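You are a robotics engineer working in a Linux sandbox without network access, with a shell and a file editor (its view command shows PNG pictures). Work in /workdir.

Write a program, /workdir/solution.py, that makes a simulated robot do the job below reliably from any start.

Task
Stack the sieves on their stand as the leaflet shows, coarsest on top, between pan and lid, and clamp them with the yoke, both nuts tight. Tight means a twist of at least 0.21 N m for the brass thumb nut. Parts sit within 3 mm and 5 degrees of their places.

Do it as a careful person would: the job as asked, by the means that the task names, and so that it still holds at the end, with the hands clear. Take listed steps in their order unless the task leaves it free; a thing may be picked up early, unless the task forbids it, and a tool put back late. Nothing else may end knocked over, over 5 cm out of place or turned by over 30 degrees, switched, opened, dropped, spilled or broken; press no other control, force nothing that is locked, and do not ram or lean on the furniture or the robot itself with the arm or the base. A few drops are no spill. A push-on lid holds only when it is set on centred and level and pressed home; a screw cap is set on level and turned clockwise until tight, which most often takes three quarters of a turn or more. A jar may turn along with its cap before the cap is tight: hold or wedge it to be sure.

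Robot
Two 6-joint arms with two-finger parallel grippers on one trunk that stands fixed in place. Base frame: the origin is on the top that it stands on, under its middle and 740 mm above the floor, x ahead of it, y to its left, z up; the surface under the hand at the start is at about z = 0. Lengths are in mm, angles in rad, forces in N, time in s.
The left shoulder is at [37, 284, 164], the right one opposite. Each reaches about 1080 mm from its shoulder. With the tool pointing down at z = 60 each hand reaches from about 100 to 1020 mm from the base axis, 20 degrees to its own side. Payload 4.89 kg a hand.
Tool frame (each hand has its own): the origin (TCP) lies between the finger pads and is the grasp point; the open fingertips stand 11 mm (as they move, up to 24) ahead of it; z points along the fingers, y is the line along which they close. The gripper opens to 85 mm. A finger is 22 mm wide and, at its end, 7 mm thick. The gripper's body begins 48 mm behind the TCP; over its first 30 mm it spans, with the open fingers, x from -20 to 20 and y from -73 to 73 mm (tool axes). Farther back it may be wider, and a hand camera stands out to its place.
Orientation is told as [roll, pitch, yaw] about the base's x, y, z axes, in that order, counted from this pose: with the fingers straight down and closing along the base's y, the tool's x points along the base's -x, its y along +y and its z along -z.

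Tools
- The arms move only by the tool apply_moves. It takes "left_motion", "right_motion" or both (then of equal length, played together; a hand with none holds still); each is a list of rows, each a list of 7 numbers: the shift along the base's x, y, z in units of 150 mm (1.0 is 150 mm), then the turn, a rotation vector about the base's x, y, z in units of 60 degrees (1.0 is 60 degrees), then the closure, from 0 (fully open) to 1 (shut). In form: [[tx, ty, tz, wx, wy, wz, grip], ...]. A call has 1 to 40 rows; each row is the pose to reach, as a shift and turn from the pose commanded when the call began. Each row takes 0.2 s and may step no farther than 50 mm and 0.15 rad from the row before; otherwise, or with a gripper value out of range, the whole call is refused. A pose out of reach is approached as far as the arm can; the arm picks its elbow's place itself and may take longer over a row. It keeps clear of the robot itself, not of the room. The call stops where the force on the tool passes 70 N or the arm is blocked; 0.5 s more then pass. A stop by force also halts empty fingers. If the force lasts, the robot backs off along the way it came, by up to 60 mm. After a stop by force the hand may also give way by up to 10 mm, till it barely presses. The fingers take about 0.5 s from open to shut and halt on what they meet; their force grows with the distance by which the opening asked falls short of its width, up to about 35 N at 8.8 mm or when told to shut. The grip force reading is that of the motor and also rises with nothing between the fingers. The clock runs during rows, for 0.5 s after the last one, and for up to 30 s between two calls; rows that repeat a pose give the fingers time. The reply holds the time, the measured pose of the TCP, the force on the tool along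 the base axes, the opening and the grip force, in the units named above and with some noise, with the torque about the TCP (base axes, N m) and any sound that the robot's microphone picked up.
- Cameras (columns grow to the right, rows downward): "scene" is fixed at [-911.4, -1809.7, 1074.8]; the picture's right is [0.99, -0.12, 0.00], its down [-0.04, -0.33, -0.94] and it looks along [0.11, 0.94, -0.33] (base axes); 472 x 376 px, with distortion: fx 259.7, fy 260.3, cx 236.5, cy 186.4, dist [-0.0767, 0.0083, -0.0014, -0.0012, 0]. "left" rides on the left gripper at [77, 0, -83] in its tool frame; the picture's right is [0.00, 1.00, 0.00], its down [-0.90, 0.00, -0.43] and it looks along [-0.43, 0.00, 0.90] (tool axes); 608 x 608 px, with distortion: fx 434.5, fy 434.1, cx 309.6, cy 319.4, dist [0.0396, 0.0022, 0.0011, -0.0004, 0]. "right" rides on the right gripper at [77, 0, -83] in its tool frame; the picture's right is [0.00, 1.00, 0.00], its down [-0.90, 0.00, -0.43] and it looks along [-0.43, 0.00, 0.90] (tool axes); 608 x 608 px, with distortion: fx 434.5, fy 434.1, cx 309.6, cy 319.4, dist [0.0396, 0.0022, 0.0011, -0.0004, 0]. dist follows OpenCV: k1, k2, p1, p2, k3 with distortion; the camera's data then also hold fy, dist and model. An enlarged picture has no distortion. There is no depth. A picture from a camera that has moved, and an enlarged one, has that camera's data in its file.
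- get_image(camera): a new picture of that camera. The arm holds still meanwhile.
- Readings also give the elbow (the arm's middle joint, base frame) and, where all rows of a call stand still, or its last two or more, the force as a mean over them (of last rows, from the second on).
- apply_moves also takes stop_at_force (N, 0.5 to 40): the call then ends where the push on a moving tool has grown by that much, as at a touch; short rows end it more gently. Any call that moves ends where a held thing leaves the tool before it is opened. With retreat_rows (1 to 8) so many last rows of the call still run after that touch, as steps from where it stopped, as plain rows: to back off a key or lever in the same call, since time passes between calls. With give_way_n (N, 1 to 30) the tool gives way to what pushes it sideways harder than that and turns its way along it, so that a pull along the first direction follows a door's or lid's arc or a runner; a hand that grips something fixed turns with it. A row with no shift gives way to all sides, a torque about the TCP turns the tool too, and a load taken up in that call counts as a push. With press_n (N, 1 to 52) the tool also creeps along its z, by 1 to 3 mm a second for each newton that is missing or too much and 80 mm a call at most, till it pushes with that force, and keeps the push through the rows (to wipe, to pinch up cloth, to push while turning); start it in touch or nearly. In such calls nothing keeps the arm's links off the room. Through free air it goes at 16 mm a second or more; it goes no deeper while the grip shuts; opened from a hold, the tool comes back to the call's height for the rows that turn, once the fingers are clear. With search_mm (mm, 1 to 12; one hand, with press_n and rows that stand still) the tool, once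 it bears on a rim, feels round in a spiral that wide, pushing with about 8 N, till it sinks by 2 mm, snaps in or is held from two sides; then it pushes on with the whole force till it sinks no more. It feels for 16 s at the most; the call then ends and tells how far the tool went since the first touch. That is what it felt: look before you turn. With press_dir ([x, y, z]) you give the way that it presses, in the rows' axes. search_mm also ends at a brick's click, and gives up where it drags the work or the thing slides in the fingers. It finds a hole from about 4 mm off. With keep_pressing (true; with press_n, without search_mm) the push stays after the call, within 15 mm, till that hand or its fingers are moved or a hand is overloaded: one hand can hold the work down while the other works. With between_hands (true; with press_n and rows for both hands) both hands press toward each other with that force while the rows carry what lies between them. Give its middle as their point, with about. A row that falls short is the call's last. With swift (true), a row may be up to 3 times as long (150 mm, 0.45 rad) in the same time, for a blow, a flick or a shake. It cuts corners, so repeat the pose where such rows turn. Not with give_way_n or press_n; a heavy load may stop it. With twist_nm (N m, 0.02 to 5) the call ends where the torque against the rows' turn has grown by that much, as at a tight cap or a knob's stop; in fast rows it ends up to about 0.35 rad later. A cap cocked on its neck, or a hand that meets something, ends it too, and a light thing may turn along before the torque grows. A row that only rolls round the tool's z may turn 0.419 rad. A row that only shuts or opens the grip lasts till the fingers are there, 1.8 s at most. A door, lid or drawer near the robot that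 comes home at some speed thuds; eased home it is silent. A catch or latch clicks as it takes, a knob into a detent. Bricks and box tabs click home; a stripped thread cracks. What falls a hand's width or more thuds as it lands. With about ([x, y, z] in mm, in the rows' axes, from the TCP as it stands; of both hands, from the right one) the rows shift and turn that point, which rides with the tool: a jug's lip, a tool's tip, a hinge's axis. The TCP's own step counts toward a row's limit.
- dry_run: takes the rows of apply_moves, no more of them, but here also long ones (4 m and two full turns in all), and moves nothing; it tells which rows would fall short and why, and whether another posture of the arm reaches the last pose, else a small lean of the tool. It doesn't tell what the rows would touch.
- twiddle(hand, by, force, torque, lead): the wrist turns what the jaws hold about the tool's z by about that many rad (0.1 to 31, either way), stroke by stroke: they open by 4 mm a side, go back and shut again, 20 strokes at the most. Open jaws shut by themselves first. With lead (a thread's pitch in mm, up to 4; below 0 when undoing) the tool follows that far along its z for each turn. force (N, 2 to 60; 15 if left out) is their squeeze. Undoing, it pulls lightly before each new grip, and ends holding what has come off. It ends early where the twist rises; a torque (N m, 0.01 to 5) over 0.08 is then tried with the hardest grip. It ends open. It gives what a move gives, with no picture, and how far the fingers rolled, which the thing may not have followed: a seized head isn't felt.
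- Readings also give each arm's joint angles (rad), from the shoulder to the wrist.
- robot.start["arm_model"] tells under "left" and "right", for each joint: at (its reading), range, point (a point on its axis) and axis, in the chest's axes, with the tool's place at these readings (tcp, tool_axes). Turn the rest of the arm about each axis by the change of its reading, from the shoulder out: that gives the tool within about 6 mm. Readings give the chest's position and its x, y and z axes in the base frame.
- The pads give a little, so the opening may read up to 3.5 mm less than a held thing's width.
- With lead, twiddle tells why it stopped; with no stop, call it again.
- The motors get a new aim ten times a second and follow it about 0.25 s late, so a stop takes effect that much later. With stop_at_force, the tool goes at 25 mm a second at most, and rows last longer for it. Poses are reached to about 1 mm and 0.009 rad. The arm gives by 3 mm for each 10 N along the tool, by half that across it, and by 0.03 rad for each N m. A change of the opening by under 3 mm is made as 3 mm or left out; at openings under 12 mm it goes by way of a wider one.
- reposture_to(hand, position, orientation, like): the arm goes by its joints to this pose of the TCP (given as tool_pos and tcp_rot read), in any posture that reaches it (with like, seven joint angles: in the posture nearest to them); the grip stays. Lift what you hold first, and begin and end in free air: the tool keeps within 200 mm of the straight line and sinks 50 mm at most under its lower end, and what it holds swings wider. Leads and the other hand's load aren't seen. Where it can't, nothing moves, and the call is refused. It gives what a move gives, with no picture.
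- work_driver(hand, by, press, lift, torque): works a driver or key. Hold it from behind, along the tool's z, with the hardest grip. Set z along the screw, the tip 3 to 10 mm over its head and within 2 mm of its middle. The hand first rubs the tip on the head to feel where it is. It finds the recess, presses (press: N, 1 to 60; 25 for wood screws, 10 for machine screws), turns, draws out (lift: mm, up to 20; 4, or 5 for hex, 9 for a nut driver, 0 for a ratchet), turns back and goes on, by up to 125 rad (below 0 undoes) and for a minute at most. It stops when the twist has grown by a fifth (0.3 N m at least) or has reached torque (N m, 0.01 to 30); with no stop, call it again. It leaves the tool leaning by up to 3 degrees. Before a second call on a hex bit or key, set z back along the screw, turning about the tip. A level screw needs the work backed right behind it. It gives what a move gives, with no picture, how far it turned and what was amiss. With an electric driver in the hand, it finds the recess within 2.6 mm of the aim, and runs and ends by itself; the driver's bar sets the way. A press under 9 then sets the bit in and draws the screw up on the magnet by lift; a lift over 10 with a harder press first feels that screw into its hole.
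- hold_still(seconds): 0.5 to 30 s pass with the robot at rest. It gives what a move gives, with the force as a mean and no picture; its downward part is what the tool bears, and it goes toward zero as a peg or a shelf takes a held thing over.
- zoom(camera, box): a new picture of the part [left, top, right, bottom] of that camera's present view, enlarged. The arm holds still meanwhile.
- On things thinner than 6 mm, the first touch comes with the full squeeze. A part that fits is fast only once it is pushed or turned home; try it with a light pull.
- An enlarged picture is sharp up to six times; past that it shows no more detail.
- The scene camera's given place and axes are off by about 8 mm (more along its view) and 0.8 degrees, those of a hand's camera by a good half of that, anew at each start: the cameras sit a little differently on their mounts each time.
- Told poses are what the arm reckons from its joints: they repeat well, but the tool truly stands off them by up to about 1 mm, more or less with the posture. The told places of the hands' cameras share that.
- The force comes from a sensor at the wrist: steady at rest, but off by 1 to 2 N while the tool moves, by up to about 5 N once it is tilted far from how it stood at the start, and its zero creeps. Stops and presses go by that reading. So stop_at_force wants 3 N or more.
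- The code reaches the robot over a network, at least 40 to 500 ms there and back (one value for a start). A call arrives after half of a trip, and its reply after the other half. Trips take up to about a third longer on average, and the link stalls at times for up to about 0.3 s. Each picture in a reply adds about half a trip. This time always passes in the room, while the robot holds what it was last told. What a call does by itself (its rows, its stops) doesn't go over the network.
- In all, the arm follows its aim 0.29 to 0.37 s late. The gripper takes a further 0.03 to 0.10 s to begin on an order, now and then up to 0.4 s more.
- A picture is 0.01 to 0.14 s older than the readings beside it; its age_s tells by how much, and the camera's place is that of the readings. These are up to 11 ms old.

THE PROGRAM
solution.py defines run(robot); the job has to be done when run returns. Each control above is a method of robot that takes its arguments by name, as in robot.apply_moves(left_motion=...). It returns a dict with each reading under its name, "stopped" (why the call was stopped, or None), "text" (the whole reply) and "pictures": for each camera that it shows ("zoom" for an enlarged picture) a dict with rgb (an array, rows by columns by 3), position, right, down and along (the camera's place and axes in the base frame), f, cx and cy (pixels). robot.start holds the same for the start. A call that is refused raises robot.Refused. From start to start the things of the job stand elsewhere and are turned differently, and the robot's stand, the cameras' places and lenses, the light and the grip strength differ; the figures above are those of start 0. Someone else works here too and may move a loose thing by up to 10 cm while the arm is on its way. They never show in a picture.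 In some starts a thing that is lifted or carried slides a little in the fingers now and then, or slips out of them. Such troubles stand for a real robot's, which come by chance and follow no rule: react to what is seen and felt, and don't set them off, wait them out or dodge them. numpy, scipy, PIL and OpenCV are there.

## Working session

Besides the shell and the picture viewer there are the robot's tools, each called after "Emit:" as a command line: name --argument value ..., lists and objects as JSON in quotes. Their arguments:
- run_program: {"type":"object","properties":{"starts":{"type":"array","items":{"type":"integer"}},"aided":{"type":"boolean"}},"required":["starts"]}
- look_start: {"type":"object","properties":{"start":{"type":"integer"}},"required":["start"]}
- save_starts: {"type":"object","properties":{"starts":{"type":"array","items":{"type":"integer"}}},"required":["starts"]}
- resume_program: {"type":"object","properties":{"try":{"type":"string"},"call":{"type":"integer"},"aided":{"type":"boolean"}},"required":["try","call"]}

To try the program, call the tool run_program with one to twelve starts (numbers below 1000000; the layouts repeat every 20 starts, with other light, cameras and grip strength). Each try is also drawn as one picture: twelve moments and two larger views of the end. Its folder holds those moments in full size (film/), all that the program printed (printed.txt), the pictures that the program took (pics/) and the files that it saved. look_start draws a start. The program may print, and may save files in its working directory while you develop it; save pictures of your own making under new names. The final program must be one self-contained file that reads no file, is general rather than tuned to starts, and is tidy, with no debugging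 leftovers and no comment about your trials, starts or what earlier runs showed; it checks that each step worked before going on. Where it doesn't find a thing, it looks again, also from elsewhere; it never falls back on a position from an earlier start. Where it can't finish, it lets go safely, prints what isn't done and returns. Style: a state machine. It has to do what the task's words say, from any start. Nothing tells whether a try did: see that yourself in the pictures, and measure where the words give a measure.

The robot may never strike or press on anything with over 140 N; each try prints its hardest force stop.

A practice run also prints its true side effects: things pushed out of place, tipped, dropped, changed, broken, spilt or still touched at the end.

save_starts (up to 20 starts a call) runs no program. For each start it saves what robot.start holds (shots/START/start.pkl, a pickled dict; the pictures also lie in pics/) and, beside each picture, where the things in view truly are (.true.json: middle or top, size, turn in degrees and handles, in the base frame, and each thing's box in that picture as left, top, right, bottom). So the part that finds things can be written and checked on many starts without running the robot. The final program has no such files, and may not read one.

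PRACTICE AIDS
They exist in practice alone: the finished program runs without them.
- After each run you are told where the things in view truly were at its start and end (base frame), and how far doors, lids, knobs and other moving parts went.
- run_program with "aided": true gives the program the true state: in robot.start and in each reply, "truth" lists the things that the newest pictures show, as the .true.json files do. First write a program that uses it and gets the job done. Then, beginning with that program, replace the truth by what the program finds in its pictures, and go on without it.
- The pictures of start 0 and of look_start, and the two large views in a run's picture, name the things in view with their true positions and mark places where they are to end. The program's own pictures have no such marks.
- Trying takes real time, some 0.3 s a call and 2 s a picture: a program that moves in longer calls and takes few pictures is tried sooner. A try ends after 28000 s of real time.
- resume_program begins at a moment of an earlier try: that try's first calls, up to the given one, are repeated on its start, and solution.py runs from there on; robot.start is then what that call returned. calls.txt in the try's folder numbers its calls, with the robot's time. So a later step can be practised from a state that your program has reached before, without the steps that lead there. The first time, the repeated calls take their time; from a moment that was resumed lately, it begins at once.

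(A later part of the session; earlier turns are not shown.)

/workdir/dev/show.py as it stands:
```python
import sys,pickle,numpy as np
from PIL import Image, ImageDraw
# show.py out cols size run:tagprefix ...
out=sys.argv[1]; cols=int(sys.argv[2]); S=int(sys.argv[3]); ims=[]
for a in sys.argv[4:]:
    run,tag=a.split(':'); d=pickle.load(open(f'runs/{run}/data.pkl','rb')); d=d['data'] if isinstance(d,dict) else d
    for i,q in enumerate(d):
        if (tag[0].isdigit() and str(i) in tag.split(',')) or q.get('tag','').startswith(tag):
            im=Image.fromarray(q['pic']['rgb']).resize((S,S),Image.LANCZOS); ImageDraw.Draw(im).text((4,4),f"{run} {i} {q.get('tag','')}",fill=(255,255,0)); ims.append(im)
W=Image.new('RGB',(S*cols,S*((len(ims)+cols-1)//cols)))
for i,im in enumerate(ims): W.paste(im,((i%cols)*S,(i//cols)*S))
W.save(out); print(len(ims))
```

View /workdir/pics/a.png

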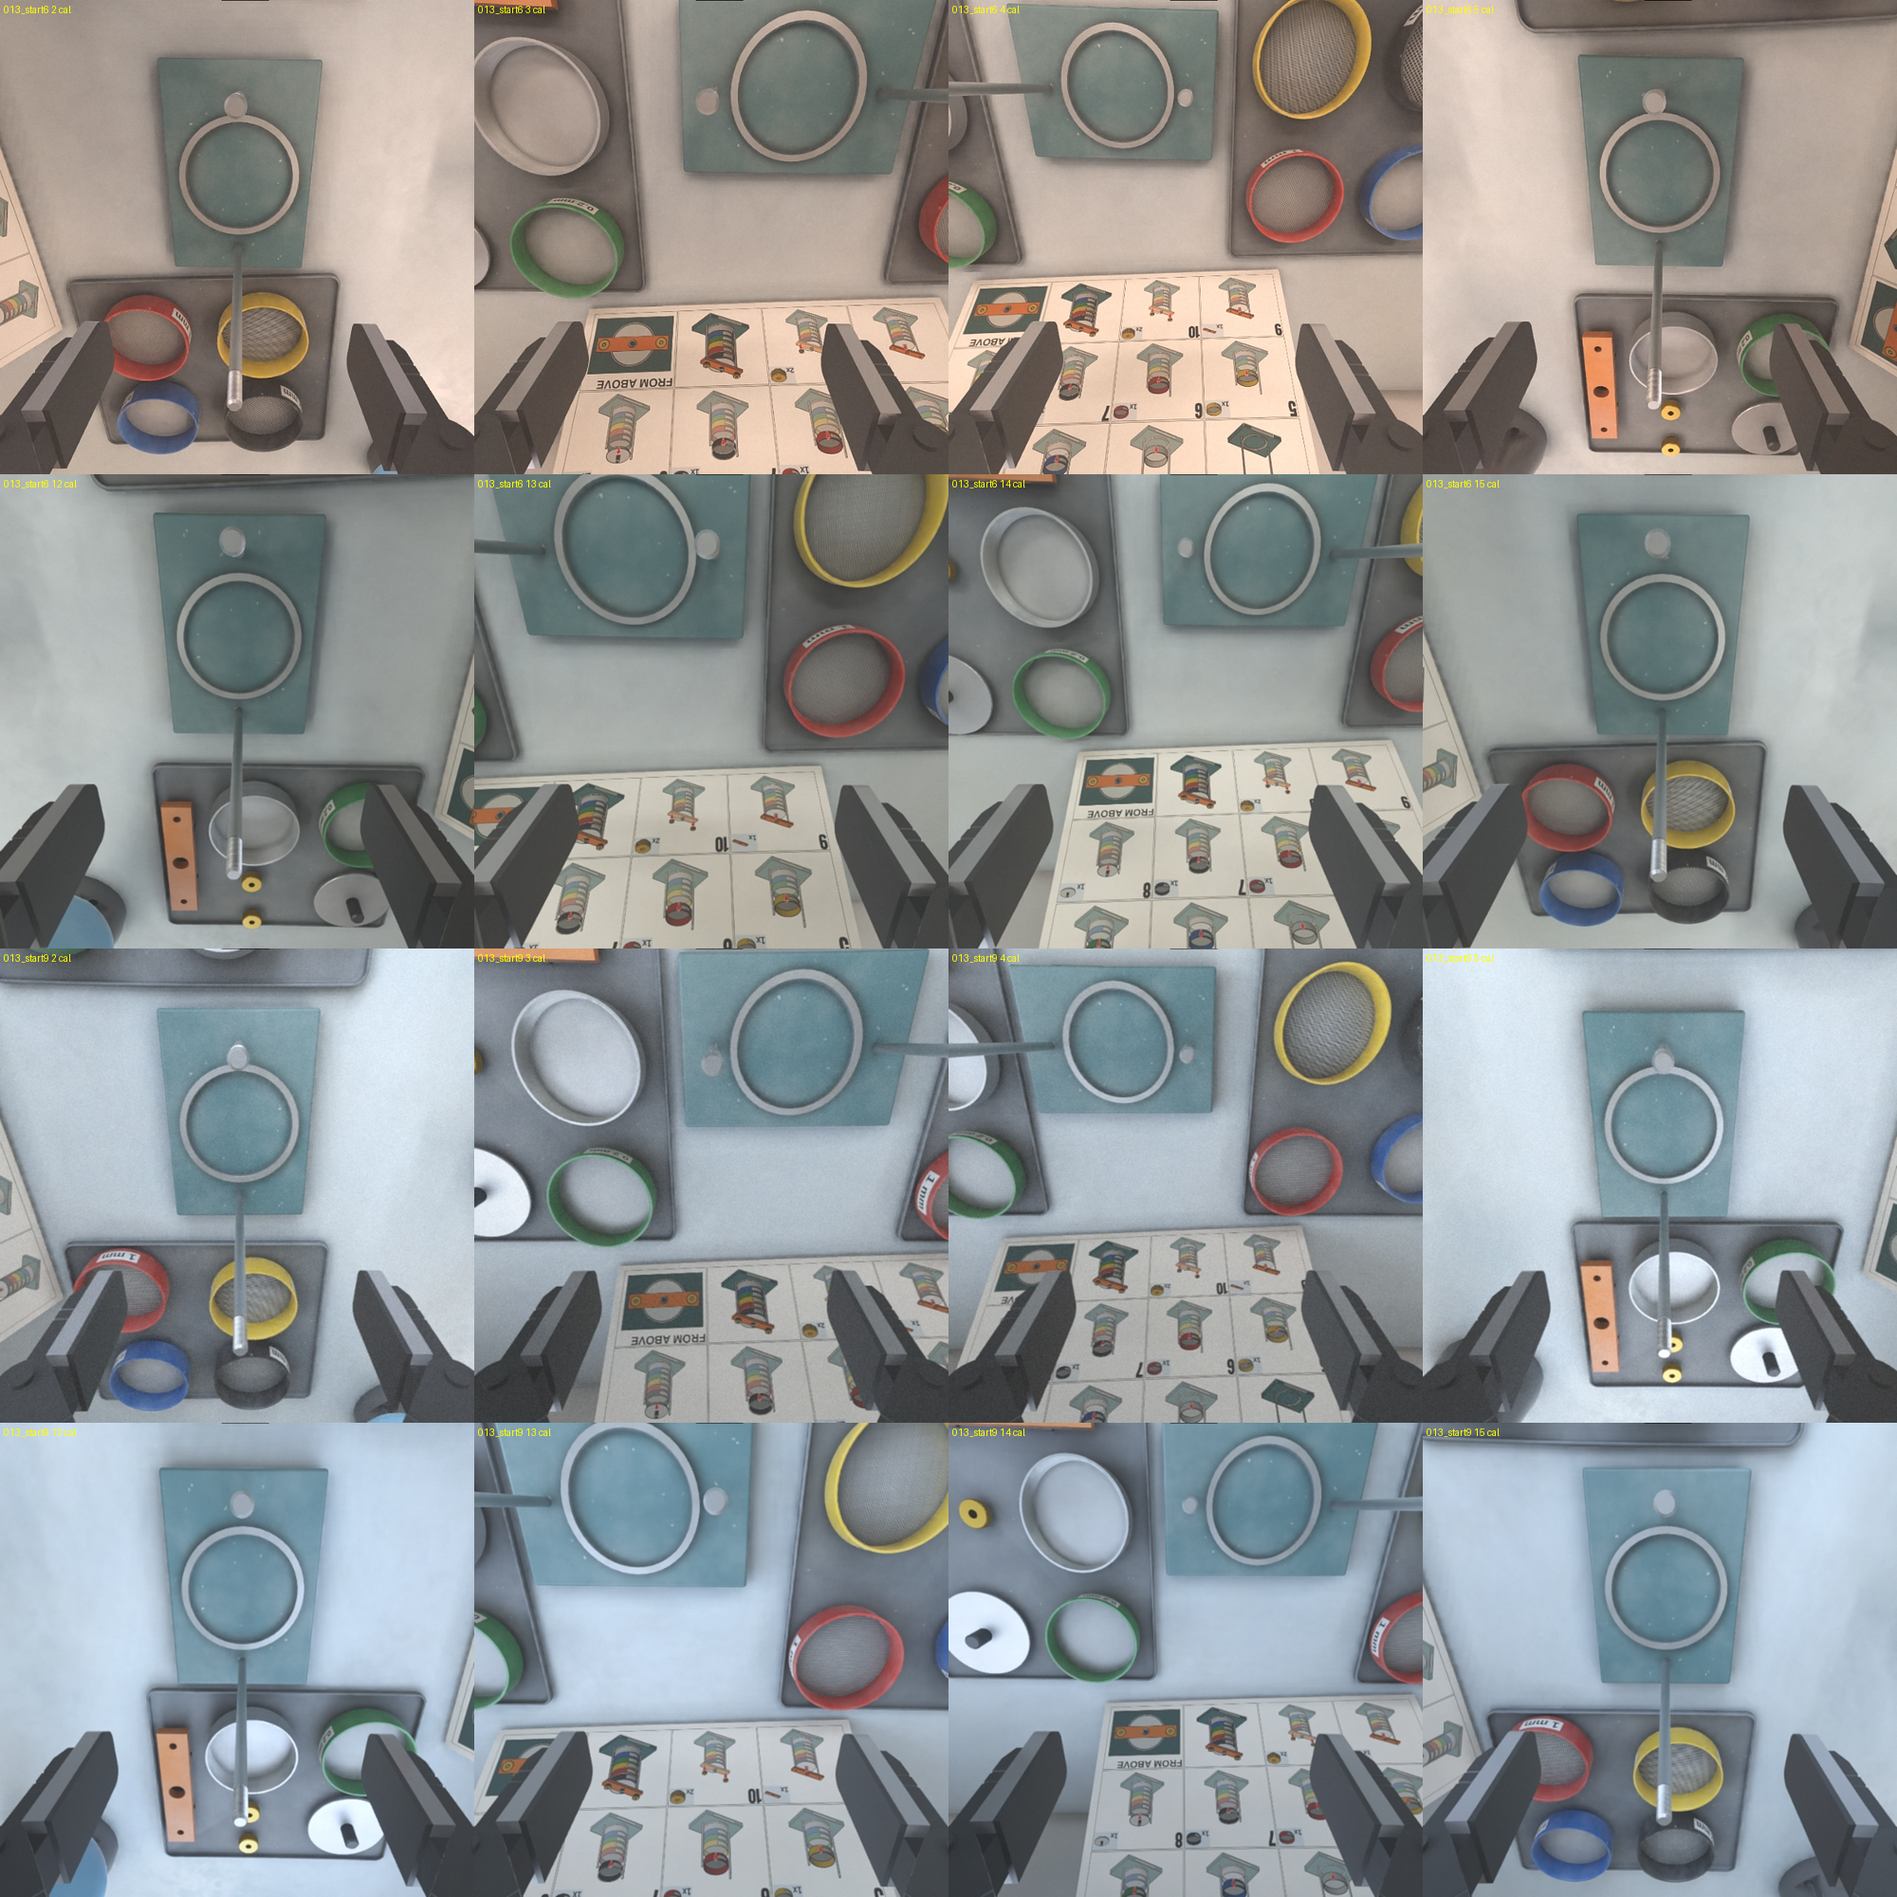

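View /workdir/pics/b.png

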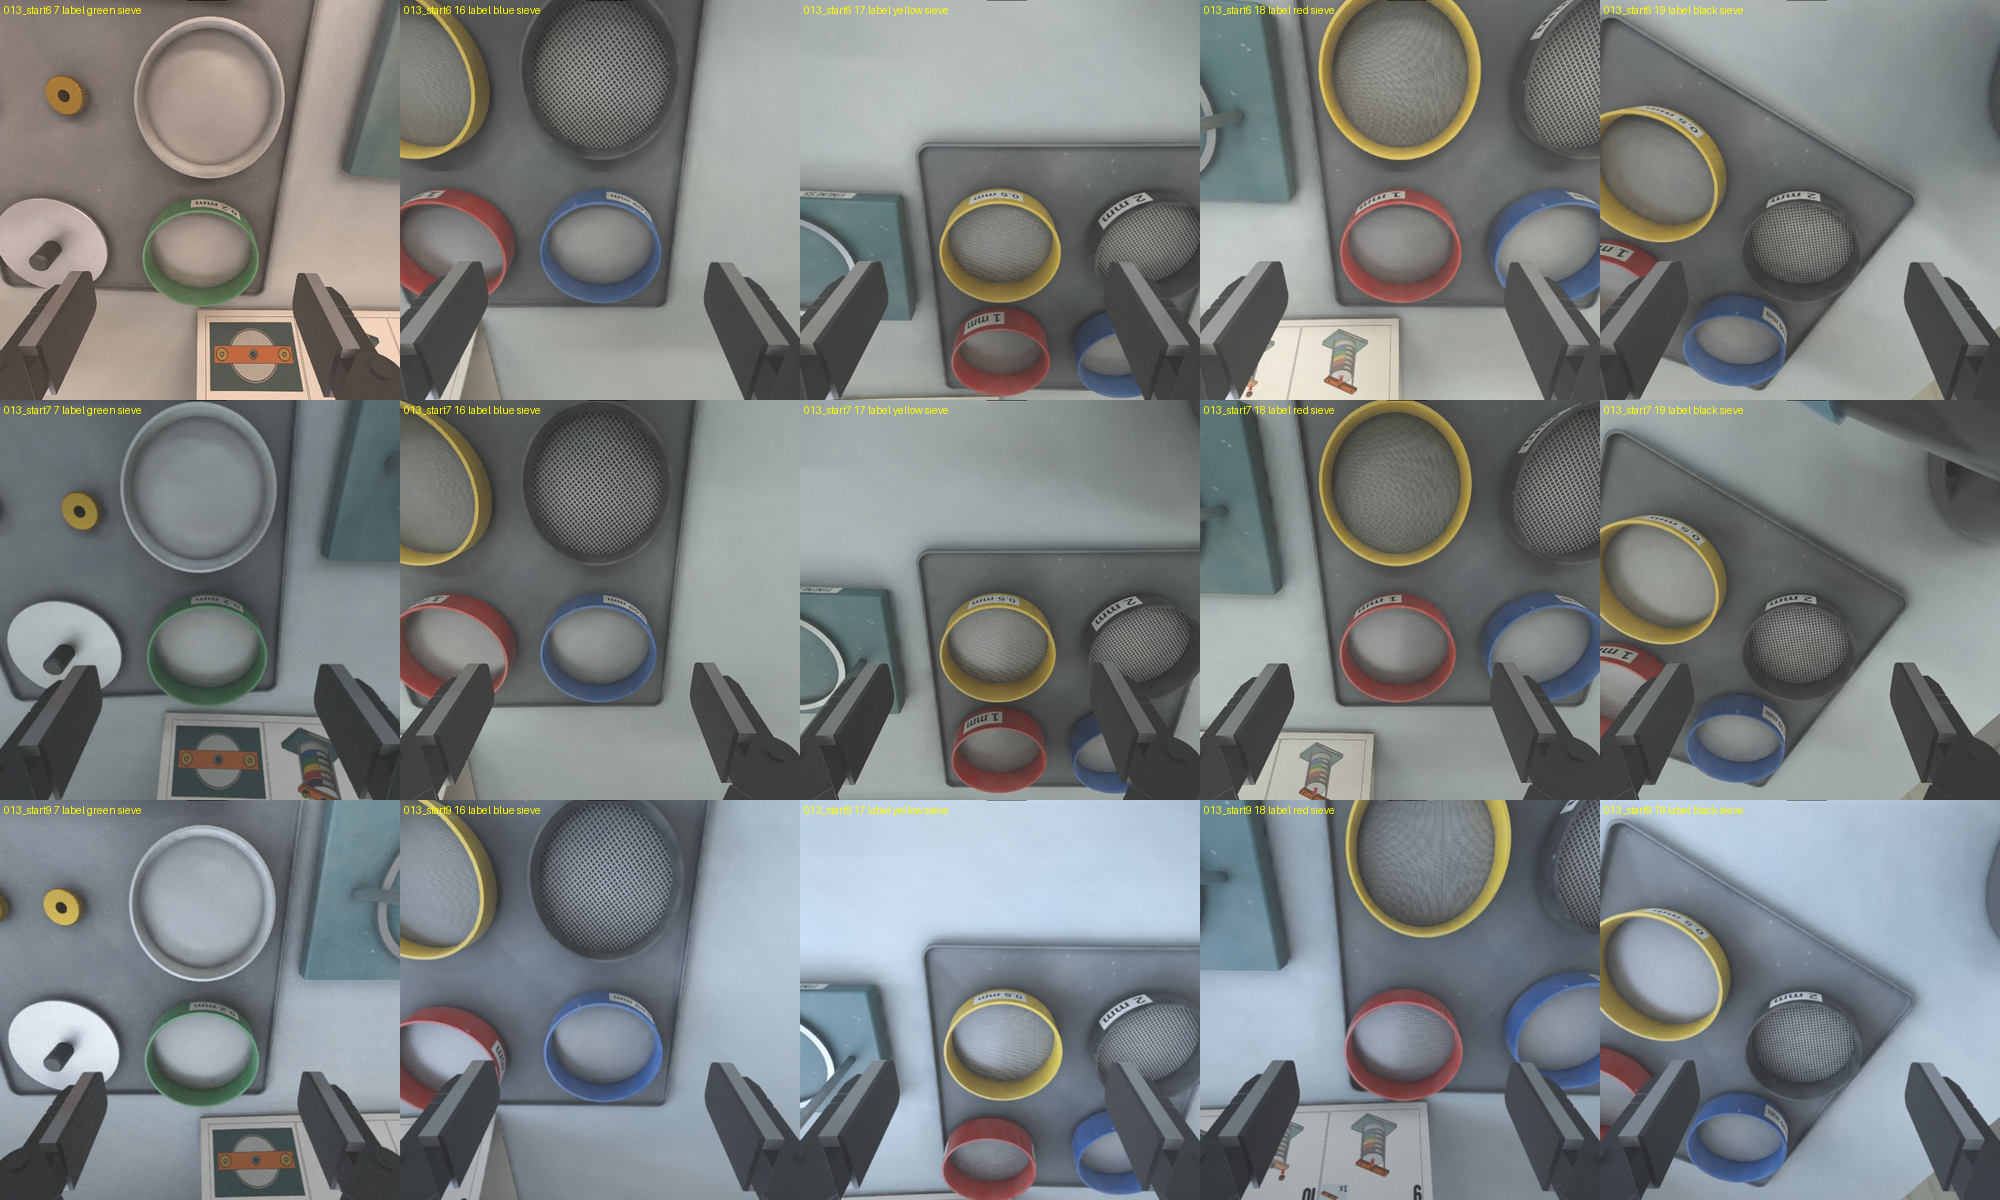

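View /workdir/pics/c.png

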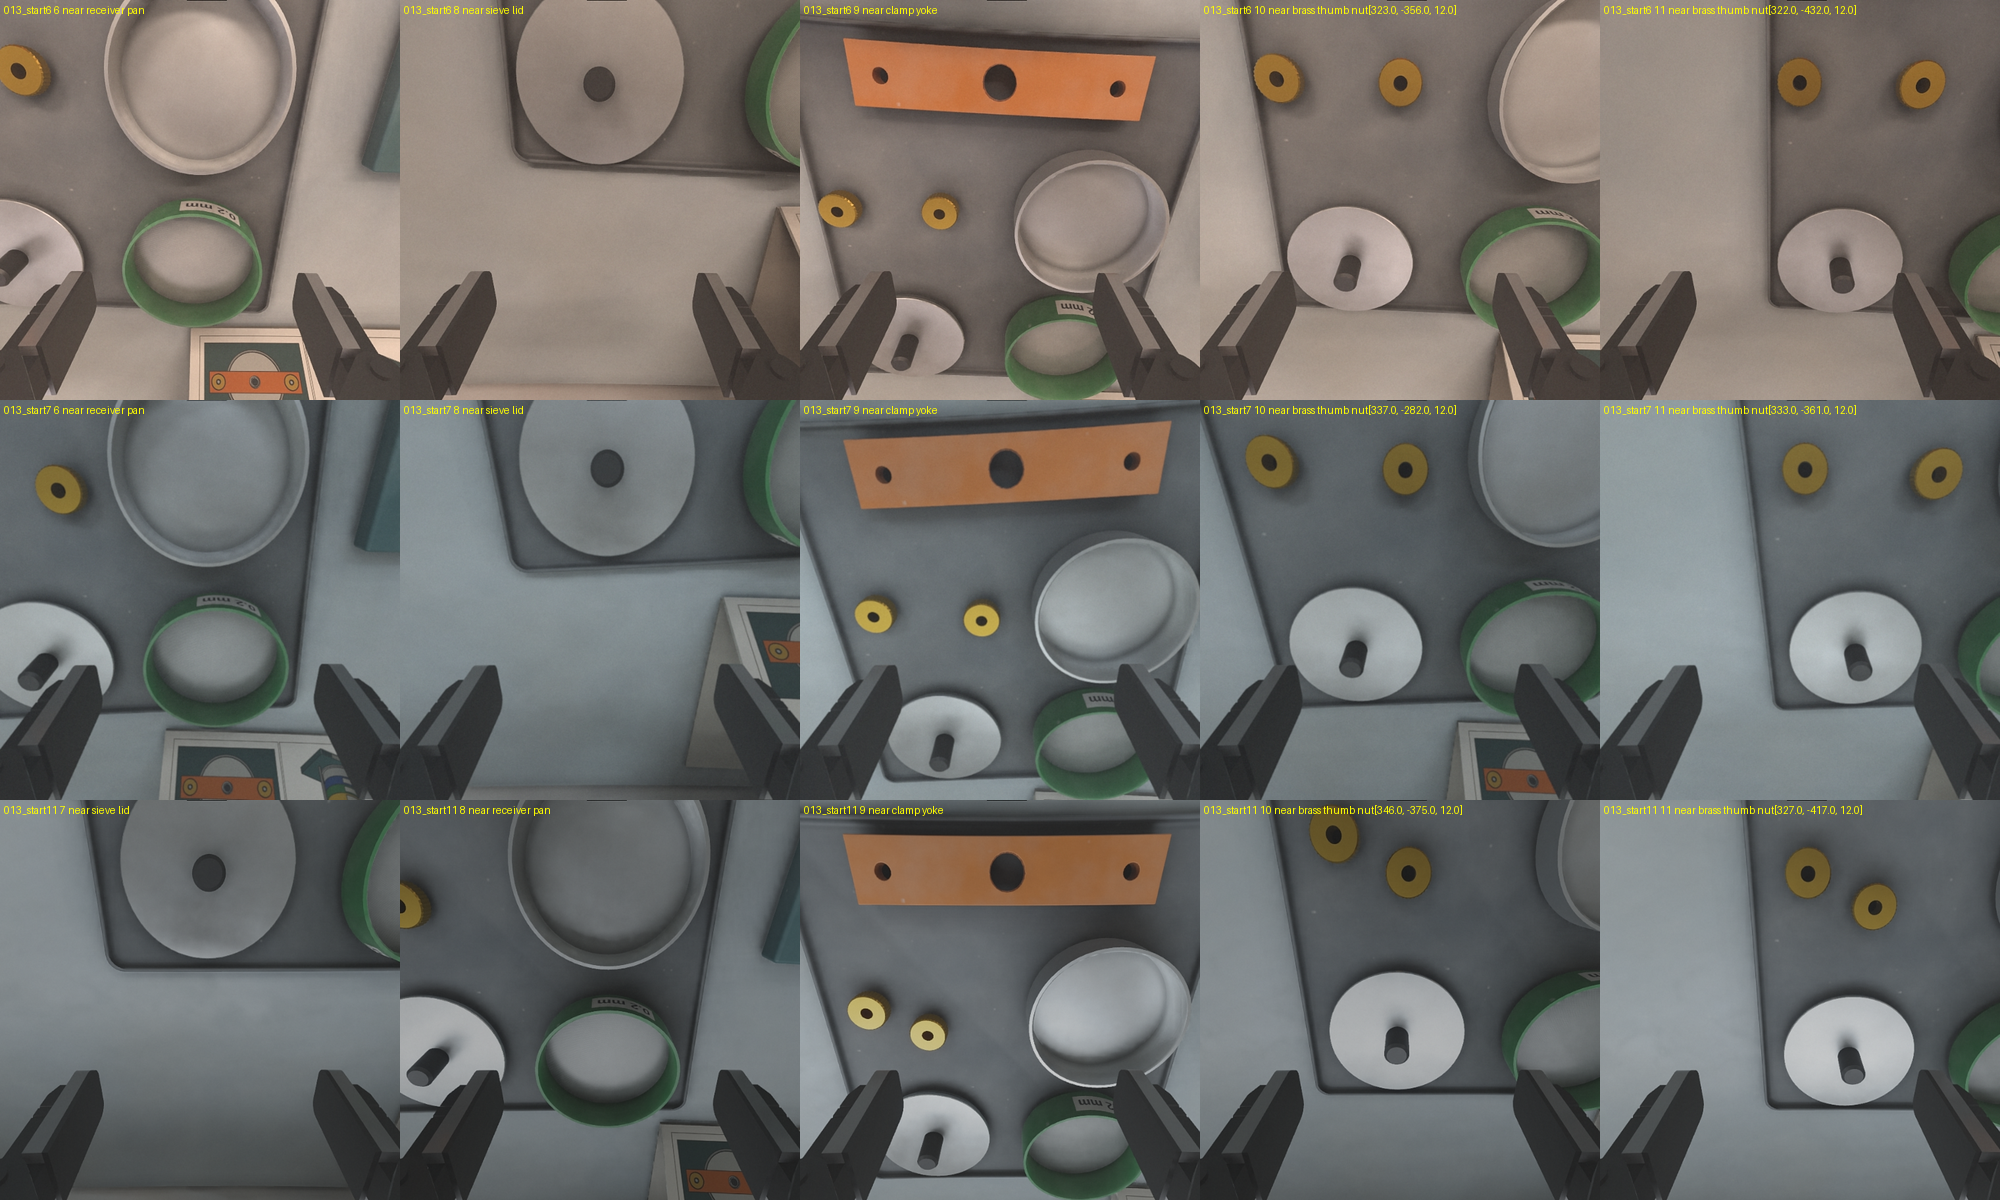

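```bash
cd /workdir && python3 - <<'E'
import pickle
for r in ['005','006','009','010','011']:
    d=pickle.load(open(f'runs/{r}_start0/data.pkl','rb'))
    print(r,[(i,q['hand'][0],[round(x) for x in q['pos']],round(q['rot'][2],1),q.get('w')) for i,q in enumerate(d)])
E
```

```text
005 [(0, 'r', [274, -247, 80], 1.6, None), (1, 'r', [275, -247, 45], 1.6, None), (2, 'r', [274, -247, 70], 1.6, None), (3, 'r', [253, -41, 101], 1.6, None), (4, 'l', [400, 140, 170], -1.6, None), (5, 'l', [400, 140, 170], -1.6, None), (6, 'r', [252, -40, 75], 1.6, None), (7, 'l', [400, 140, 170], -1.6, None), (8, 'r', [252, -41, 121], 1.6, None), (9, 'l', [400, 140, 170], -1.6, None), (10, 'r', [409, -247, 80], 1.6, None), (11, 'r', [409, -247, 45], 1.6, None), (12, 'r', [408, -247, 70], 1.6, None), (13, 'r', [252, -40, 128], 1.6, None), (14, 'l', [400, 140, 170], -1.6, None), (15, 'l', [400, 140, 170], -1.6, None), (16, 'r', [252, -40, 103], 1.6, None), (17, 'l', [400, 140, 170], -1.6, None), (18, 'r', [252, -41, 148], 1.6, None), (19, 'l', [400, 140, 170], -1.6, None)]
006 [(0, 'l', [254, -40, 132], -1.6, 3.4), (1, 'l', [253, -40, 300], -1.6, 20.1), (2, 'l', [254, -39, 159], -1.6, 4.2), (3, 'l', [254, -40, 300], -1.6, 20.1), (4, 'l', [254, -40, 186], -1.6, 4.2), (5, 'l', [253, -39, 299], -1.6, 20.1), (6, 'l', [253, -39, 227], -1.6, 4.2), (7, 'l', [254, -40, 300], -1.6, 20.1), (8, 'r', [460, -382, 80], 1.6, 42.9), (9, 'r', [460, -382, 299], 1.6, 17.9), (10, 'r', [304, -39, 239], 1.6, 17.9), (11, 'l', [340, 160, 300], -1.6, 20.1), (12, 'r', [304, -41, 300], 1.6, 42.9), (13, 'r', [234, -316, 121], 1.6, 50.2), (14, 'r', [234, -316, 121], 1.6, 0.0), (15, 'r', [234, -315, 387], 1.6, 0.0), (16, 'r', [304, -41, 343], 1.6, 0.0), (17, 'l', [340, 160, 300], -1.6, 20.1), (18, 'l', [340, 160, 300], -1.6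, 20.1), (19, 'r', [304, -40, 299], 1.6, 0.0), (20, 'l', [340, 160, 300], -1.6, 20.1)]
009 [(0, 'r', [233, -310, 90], 1.6, 50.2), (1, 'r', [234, -310, 37], 1.6, 36.1), (2, 'r', [233, -310, 300], 1.6, 36.1), (3, 'r', [304, -36, 262], 1.6, 36.1), (4, 'l', [300, 110, 265], -1.6, 20.1), (5, 'l', [300, 110, 265], -1.6, 20.1), (6, 'r', [304, -36, 222], 1.6, 36.1), (7, 'l', [300, 110, 265], -1.6, 20.1)]
010 [(0, 'r', [326, -357, 80], 0.5, 42.9), (1, 'r', [326, -357, 32], 0.5, 27.7), (2, 'r', [326, -357, 290], 0.5, 27.7), (3, 'r', [304, -113, 275], 0.5, 27.7), (4, 'r', [304, -113, 260], 0.5, 27.7), (5, 'l', [400, 20, 266], -2.2, 20.1), (6, 'l', [400, 20, 266], -2.2, 20.1), (7, 'r', [304, -112, 244], 0.5, 27.7), (8, 'l', [400, 20, 266], -2.2, 20.1), (9, 'l', [400, 20, 266], -2.2, 20.1), (10, 'l', [400, 20, 266], -2.2, 20.1), (11, 'l', [400, 20, 266], -2.2, 20.1), (12, 'l', [400, 20, 266], -2.2, 20.1), (13, 'r', [304, -112, 285], -0.3, 40.7), (14, 'l', [400, 20, 266], -2.2, 20.1)]
011 [(0, 'l', [400, 20, 265], -2.2, 20.1), (1, 'r', [304, 31, 260], 0.5, 28.1), (2, 'r', [304, 32, 244], 0.5, 28.1), (3, 'r', [305, 33, 238], -0.7, 42.2), (4, 'r', [304, 32, 237], -1.6, 42.9), (5, 'r', [305, -113, 235], -1.6, 42.9)]
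```

```bash
cd /workdir && python3 dev/show.py pics/a.png 4 480 005_start0:0,2,3,10,12,13 006_start0:6,7,8,9,10 009_start0:0,3 010_start0:0,2,4
```

```text
16
```

View /workdir/pics/a.png

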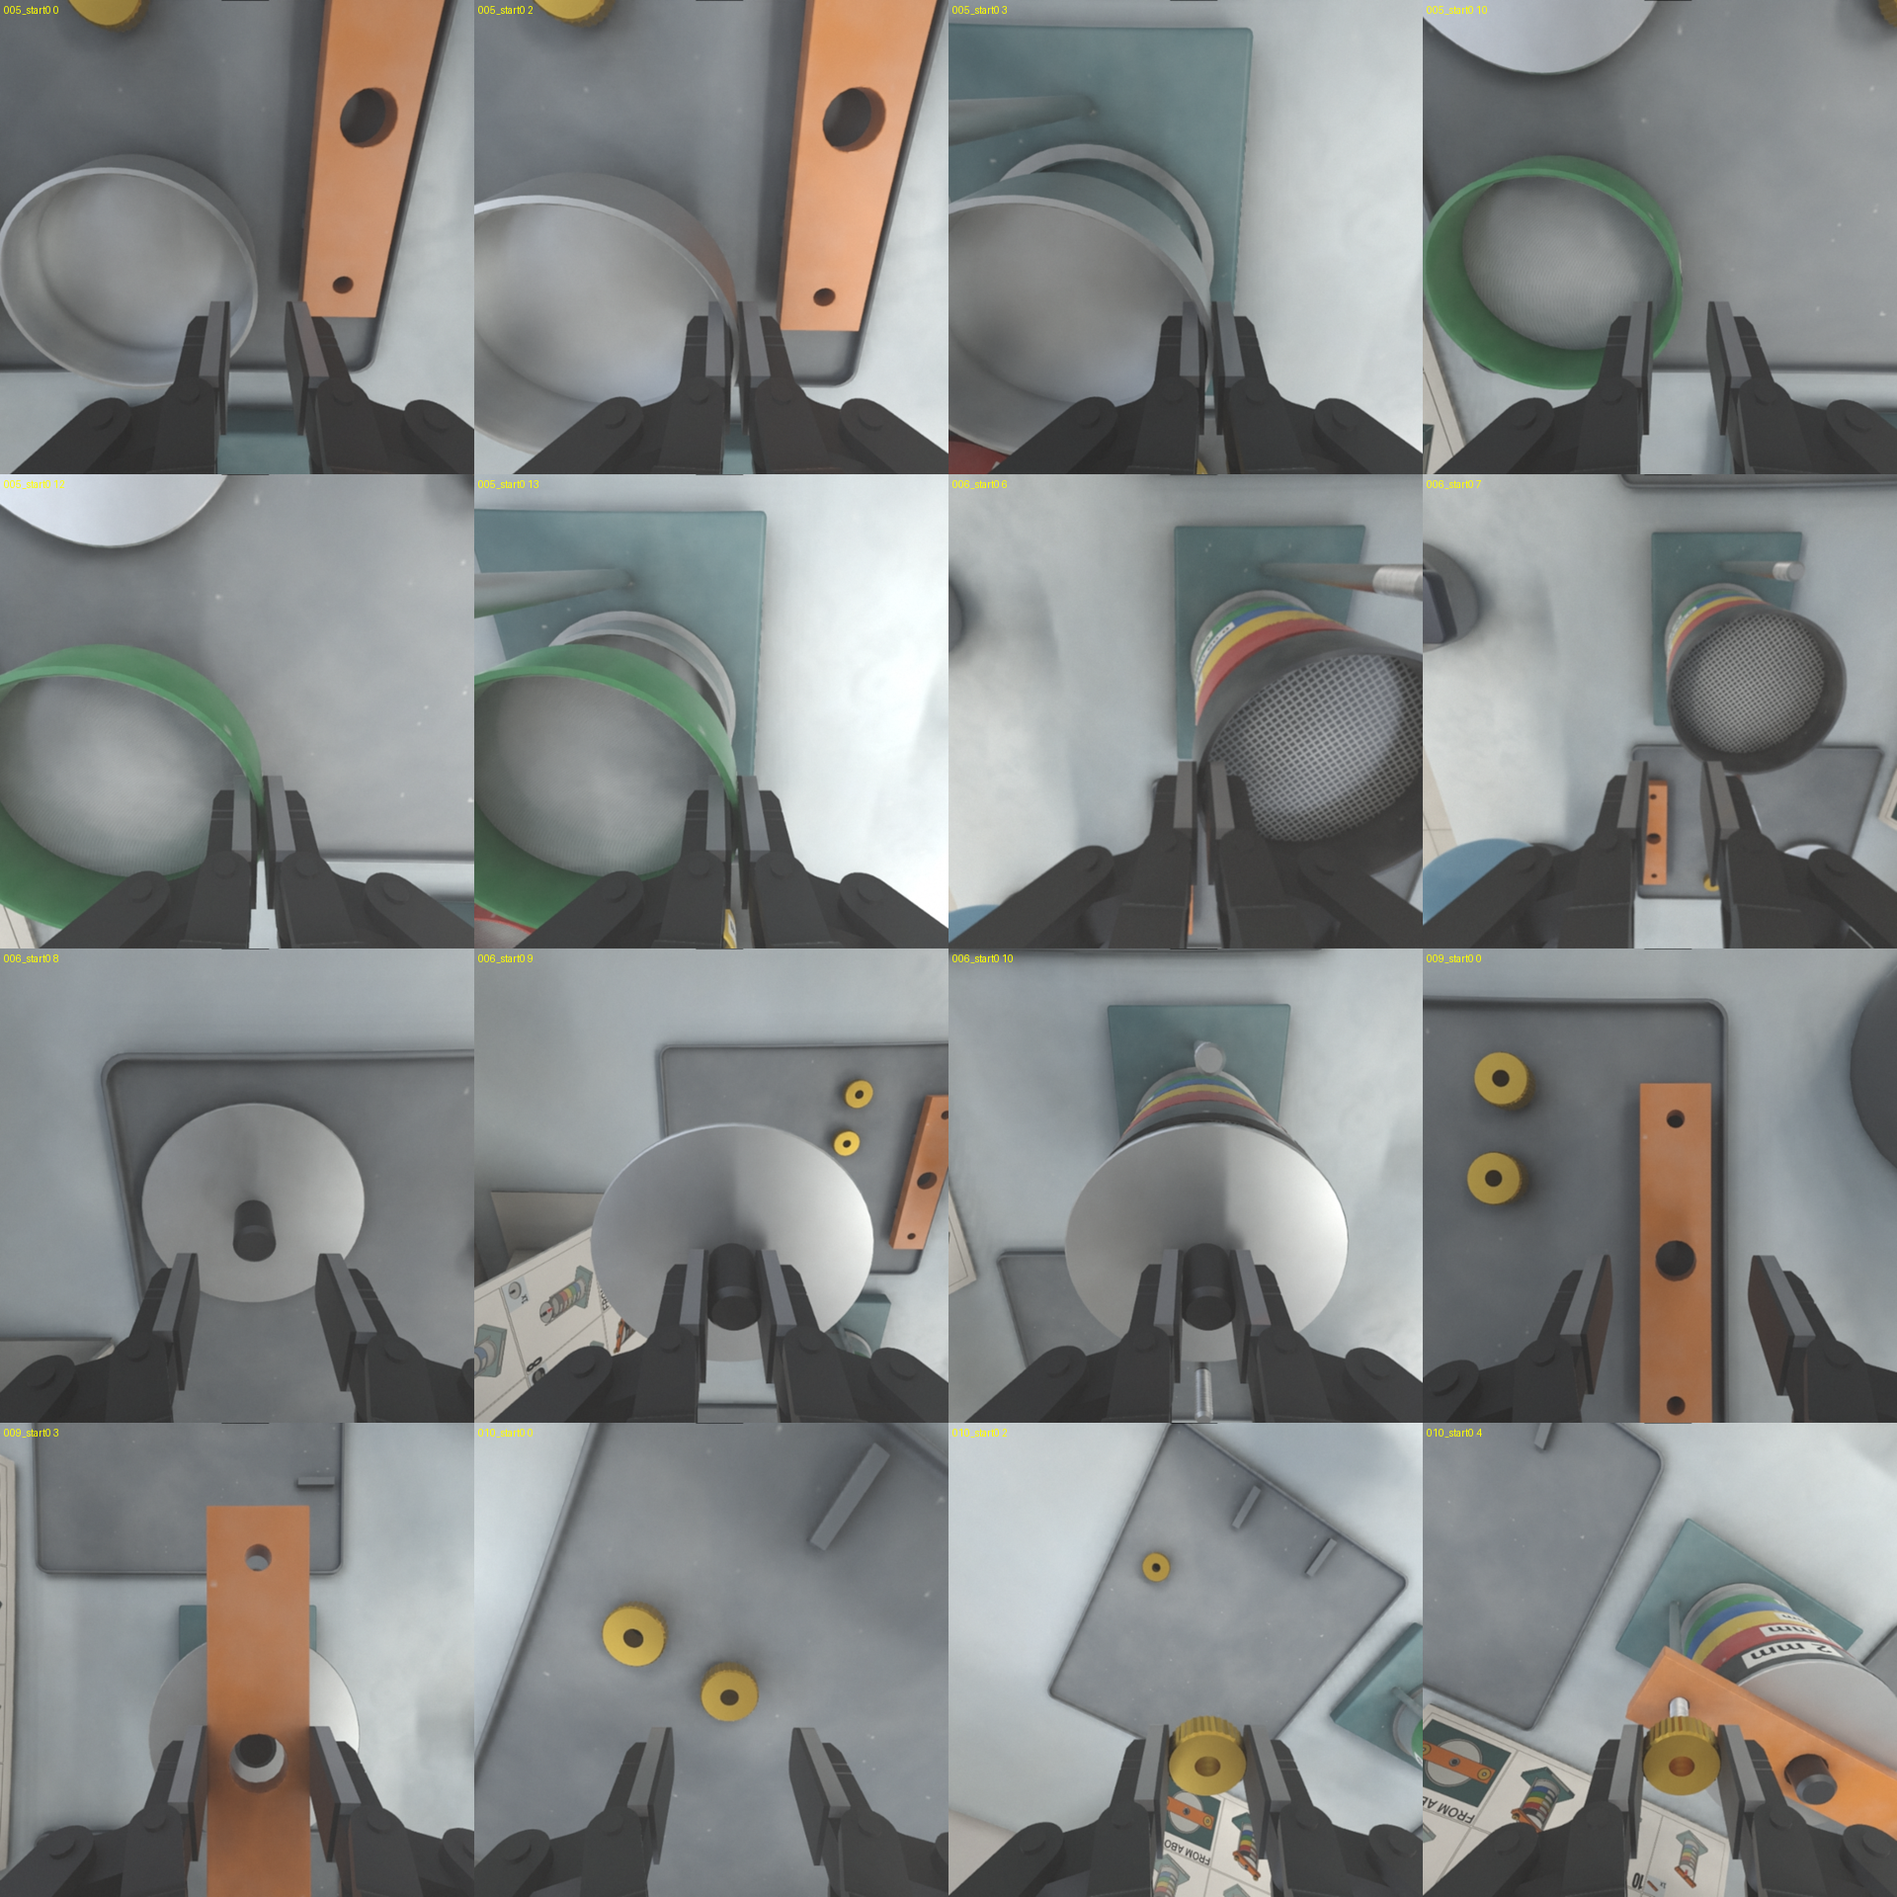

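```bash
mkdir -p /workdir/src && cd /workdir && cat > src/a_geom.py <<'E'
"""Stacks the pan, the sieves and the lid on the sieve stand and clamps them with the yoke and its two nuts.

Lengths are in mm and angles in rad. A part's own frame has its origin in the middle of its underside, z up;
x points at a sieve's label, along the yoke, and out of the stand's front.
"""
import cv2
import numpy as np
from scipy.ndimage import gaussian_filter1d
from scipy.optimize import least_squares
from scipy.spatial.transform import Rotation

rad = np.radians
UP = np.array([0.0, 0.0, 1.0])


# ---------------------------------------------------------------- geometry

def turn(vector):
    return Rotation.from_rotvec(vector).as_matrix()


def rotvec(matrix):
    return Rotation.from_matrix(matrix).as_rotvec()


def wrap(angle):
    return (angle + np.pi) % (2 * np.pi) - np.pi


def heading(angle):
    return np.array([np.cos(angle), np.sin(angle), 0.0])


class Pose:
    """A place p and axes R (as columns)."""

    def __init__(self, p=(0, 0, 0), R=None):
        self.p = np.array(p, float)
        self.R = np.eye(3) if R is None else R

    @staticmethod
    def level(p, yaw=0.0):
        return Pose(p, turn(yaw * UP))

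    def __matmul__(self, other):
        return Pose(self(other.p), self.R @ other.R)

    def __call__(self, points):
        return np.asarray(points) @ self.R.T + self.p

    def inverse(self):
        return Pose(-self.p @ self.R, self.R.T)

    def shifted(self, by):
        return Pose(self.p + by, self.R)

    def nudged(self, step):
        """Shifted by step[:3] and turned about its origin by step[3:], both along its own axes."""
        return self @ Pose(step[:3], turn(step[3:]))

    @property
    def yaw(self):
        return np.arctan2(self.R[1, 0] - self.R[0, 1], self.R[0, 0] + self.R[1, 1])

    @property
    def tilt(self):
        return np.arccos(np.clip(self.R[2, 2], -1, 1))


FINGERS_DOWN = np.diag([-1.0, 1.0, -1.0])


def fingertip(width):
    """How far the fingertips stand ahead of the TCP at this opening."""
    return 11 + 57.15 * (np.sqrt(1 - (width / 114.3 - 0.1028) ** 2) - 0.767)


def finger_boxes(width):
    """Boxes (low corner, high corner; tool frame) round both fingers and their links."""
    tip, half = fingertip(width), width / 2
    one = [((-11, half, tip - 10), (11, half + 8, tip)),
           ((-11, half, tip - 40), (11, half + 16, tip - 10)),
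           ((-20, half, tip - 72), (20, half + 24, tip - 38)),
           ((-20, half, -78), (20, min(half + 62, 75), tip - 52))]
    other = [((lo[0], -hi[1], lo[2]), (hi[0], -lo[1], hi[2])) for lo, hi in one]
    return np.array(one + other, float)


def corners(box):
    return np.array([[x, y, z] for x in box[:, 0] for y in box[:, 1] for z in box[:, 2]])
E
cat > src/b_view.py <<'E'


# ---------------------------------------------------------------- pictures

class View:
    """One picture of a hand camera, white-balanced, with the camera's place corrected by its mount error."""

    def __init__(self, picture, tool, width, mount):
        rgb = picture["rgb"].astype(np.float32) + 1
        light = rgb.mean(2, keepdims=True)
        white = np.median((rgb / light)[::4, ::4].reshape(-1, 3), 0) * np.median(light)
        self.image = (rgb / white).astype(np.float32)
        self.blurred = {}
        u, _, vt = np.linalg.svd(np.array([picture["right"], picture["down"], picture["along"]], float).T)
        self.told = Pose(picture["position"], u @ vt)
        self.camera = self.told.nudged(mount)
        self.tool = tool
        self.focal = np.array([picture["f"], picture.get("fy", picture["f"])])
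        self.centre = np.array([picture["cx"], picture["cy"]])
        self.dist = picture.get("dist", [0] * 5)
        self.clear = np.zeros(rgb.shape[:2], np.uint8)
        self.clear[4:-4, 4:-4] = 1
        for box in finger_boxes(width):
            self.hide(tool(corners(box)))

    def project(self, points, camera=None):
        camera = camera or self.camera
        c = (points - camera.p) @ camera.R
        depth = np.maximum(c[..., 2], 5.0)
        x, y = c[..., 0] / depth, c[..., 1] / depth
        k1, k2, p1, p2, k3 = self.dist
        r = np.minimum(x * x + y * y, 2.0)
        gain = 1 + r * (k1 + r * (k2 + r * k3))
        return np.stack([x * gain + 2 * p1 * x * y + p2 * (r + 2 * x * x),
                         y * gain + 2 * p2 * x * y + p1 * (r + 2 * y * y)], -1) * self.focal + self.centre

    def hide(self, points, margin=4):
        """Leaves what lies behind the convex hull of these points out of all measurements."""
        hull = cv2.convexHull(np.clip(self.project(points), -5000, 5000).astype(np.int32))
        cv2.fillConvexPoly(self.clear, hull, 0)
        cv2.polylines(self.clear, [hull], True, 0, 2 * margin)

    def colours(self, points, blur=0.7):
        """The colours at these points (grey of middle brightness is 1, 1, 1); NaN where they can't be seen."""
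        if blur not in self.blurred:
            self.blurred[blur] = cv2.GaussianBlur(self.image, (0, 0), blur)
        pixels = self.project(points).reshape(-1, 2).astype(np.float32)
        count = len(pixels)
        pixels = np.resize(pixels, (count // 1024 + 1, 1024, 2))
        values = cv2.remap(self.blurred[blur], pixels, None, cv2.INTER_LINEAR)
        values[cv2.remap(self.clear, pixels, None, cv2.INTER_NEAREST) == 0] = np.nan
        return values.reshape(-1, 3)[:count].reshape(points.shape)

    def pixel_size(self, point):
        return np.linalg.norm(point - self.camera.p) / self.focal[0]
E
cat > dev/load.py <<'E'
import glob,pickle,sys
exec(''.join(open(f).read() for f in sorted(glob.glob('/workdir/src/[a-z]_*.py'))))
def toolpose(pos,rot): return Pose(pos,Rotation.from_euler('xyz',rot).as_matrix()@FINGERS_DOWN)
def data(run):
    d=pickle.load(open(f'/workdir/runs/{run}/data.pkl','rb')); return d if isinstance(d,dict) else dict(data=d,T={})
def view(q,mount=np.zeros(6),w=None): return View(q['pic'],toolpose(q['pos'],q['rot']),w if w is not None else (q.get('w') or 85),mount)
def montage(ims,out,cols,S=None):
    if S: ims=[cv2.resize(i,(S,S*i.shape[0]//i.shape[1]),interpolation=cv2.INTER_AREA) for i in ims]
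    h,w=ims[0].shape[:2]; W=np.zeros((h*((len(ims)+cols-1)//cols),w*cols,3),np.uint8)
    for i,im in enumerate(ims): W[i//cols*h:i//cols*h+h,i%cols*w:i%cols*w+w]=im
    cv2.imwrite(out,W[...,::-1])
def rgb8(a): return np.clip(np.nan_to_num(a)*130,0,255).astype(np.uint8)
STARTS=[3,5,6,7,8,9,11,13,15,19]
E
cat > dev/t1.py <<'E'
exec(open('/workdir/dev/load.py').read())
e=np.load('dev/e0r.npy'); ims=[]
for run,i,w in [('005_start0',10,20),('005_start0',12,4.2),('006_start0',9,None),('009_start0',3,None),('010_start0',2,None),('004_start0',0,85)]:
    v=view(data(run)['data'][i],e,w); im=rgb8(v.image); im[...,0][v.clear==0]//=2; im[...,1][v.clear==0]+=40; ims.append(im)
montage(ims,'pics/a.png',3,420)
E
python3 dev/t1.py
```

```text
(no output)
```

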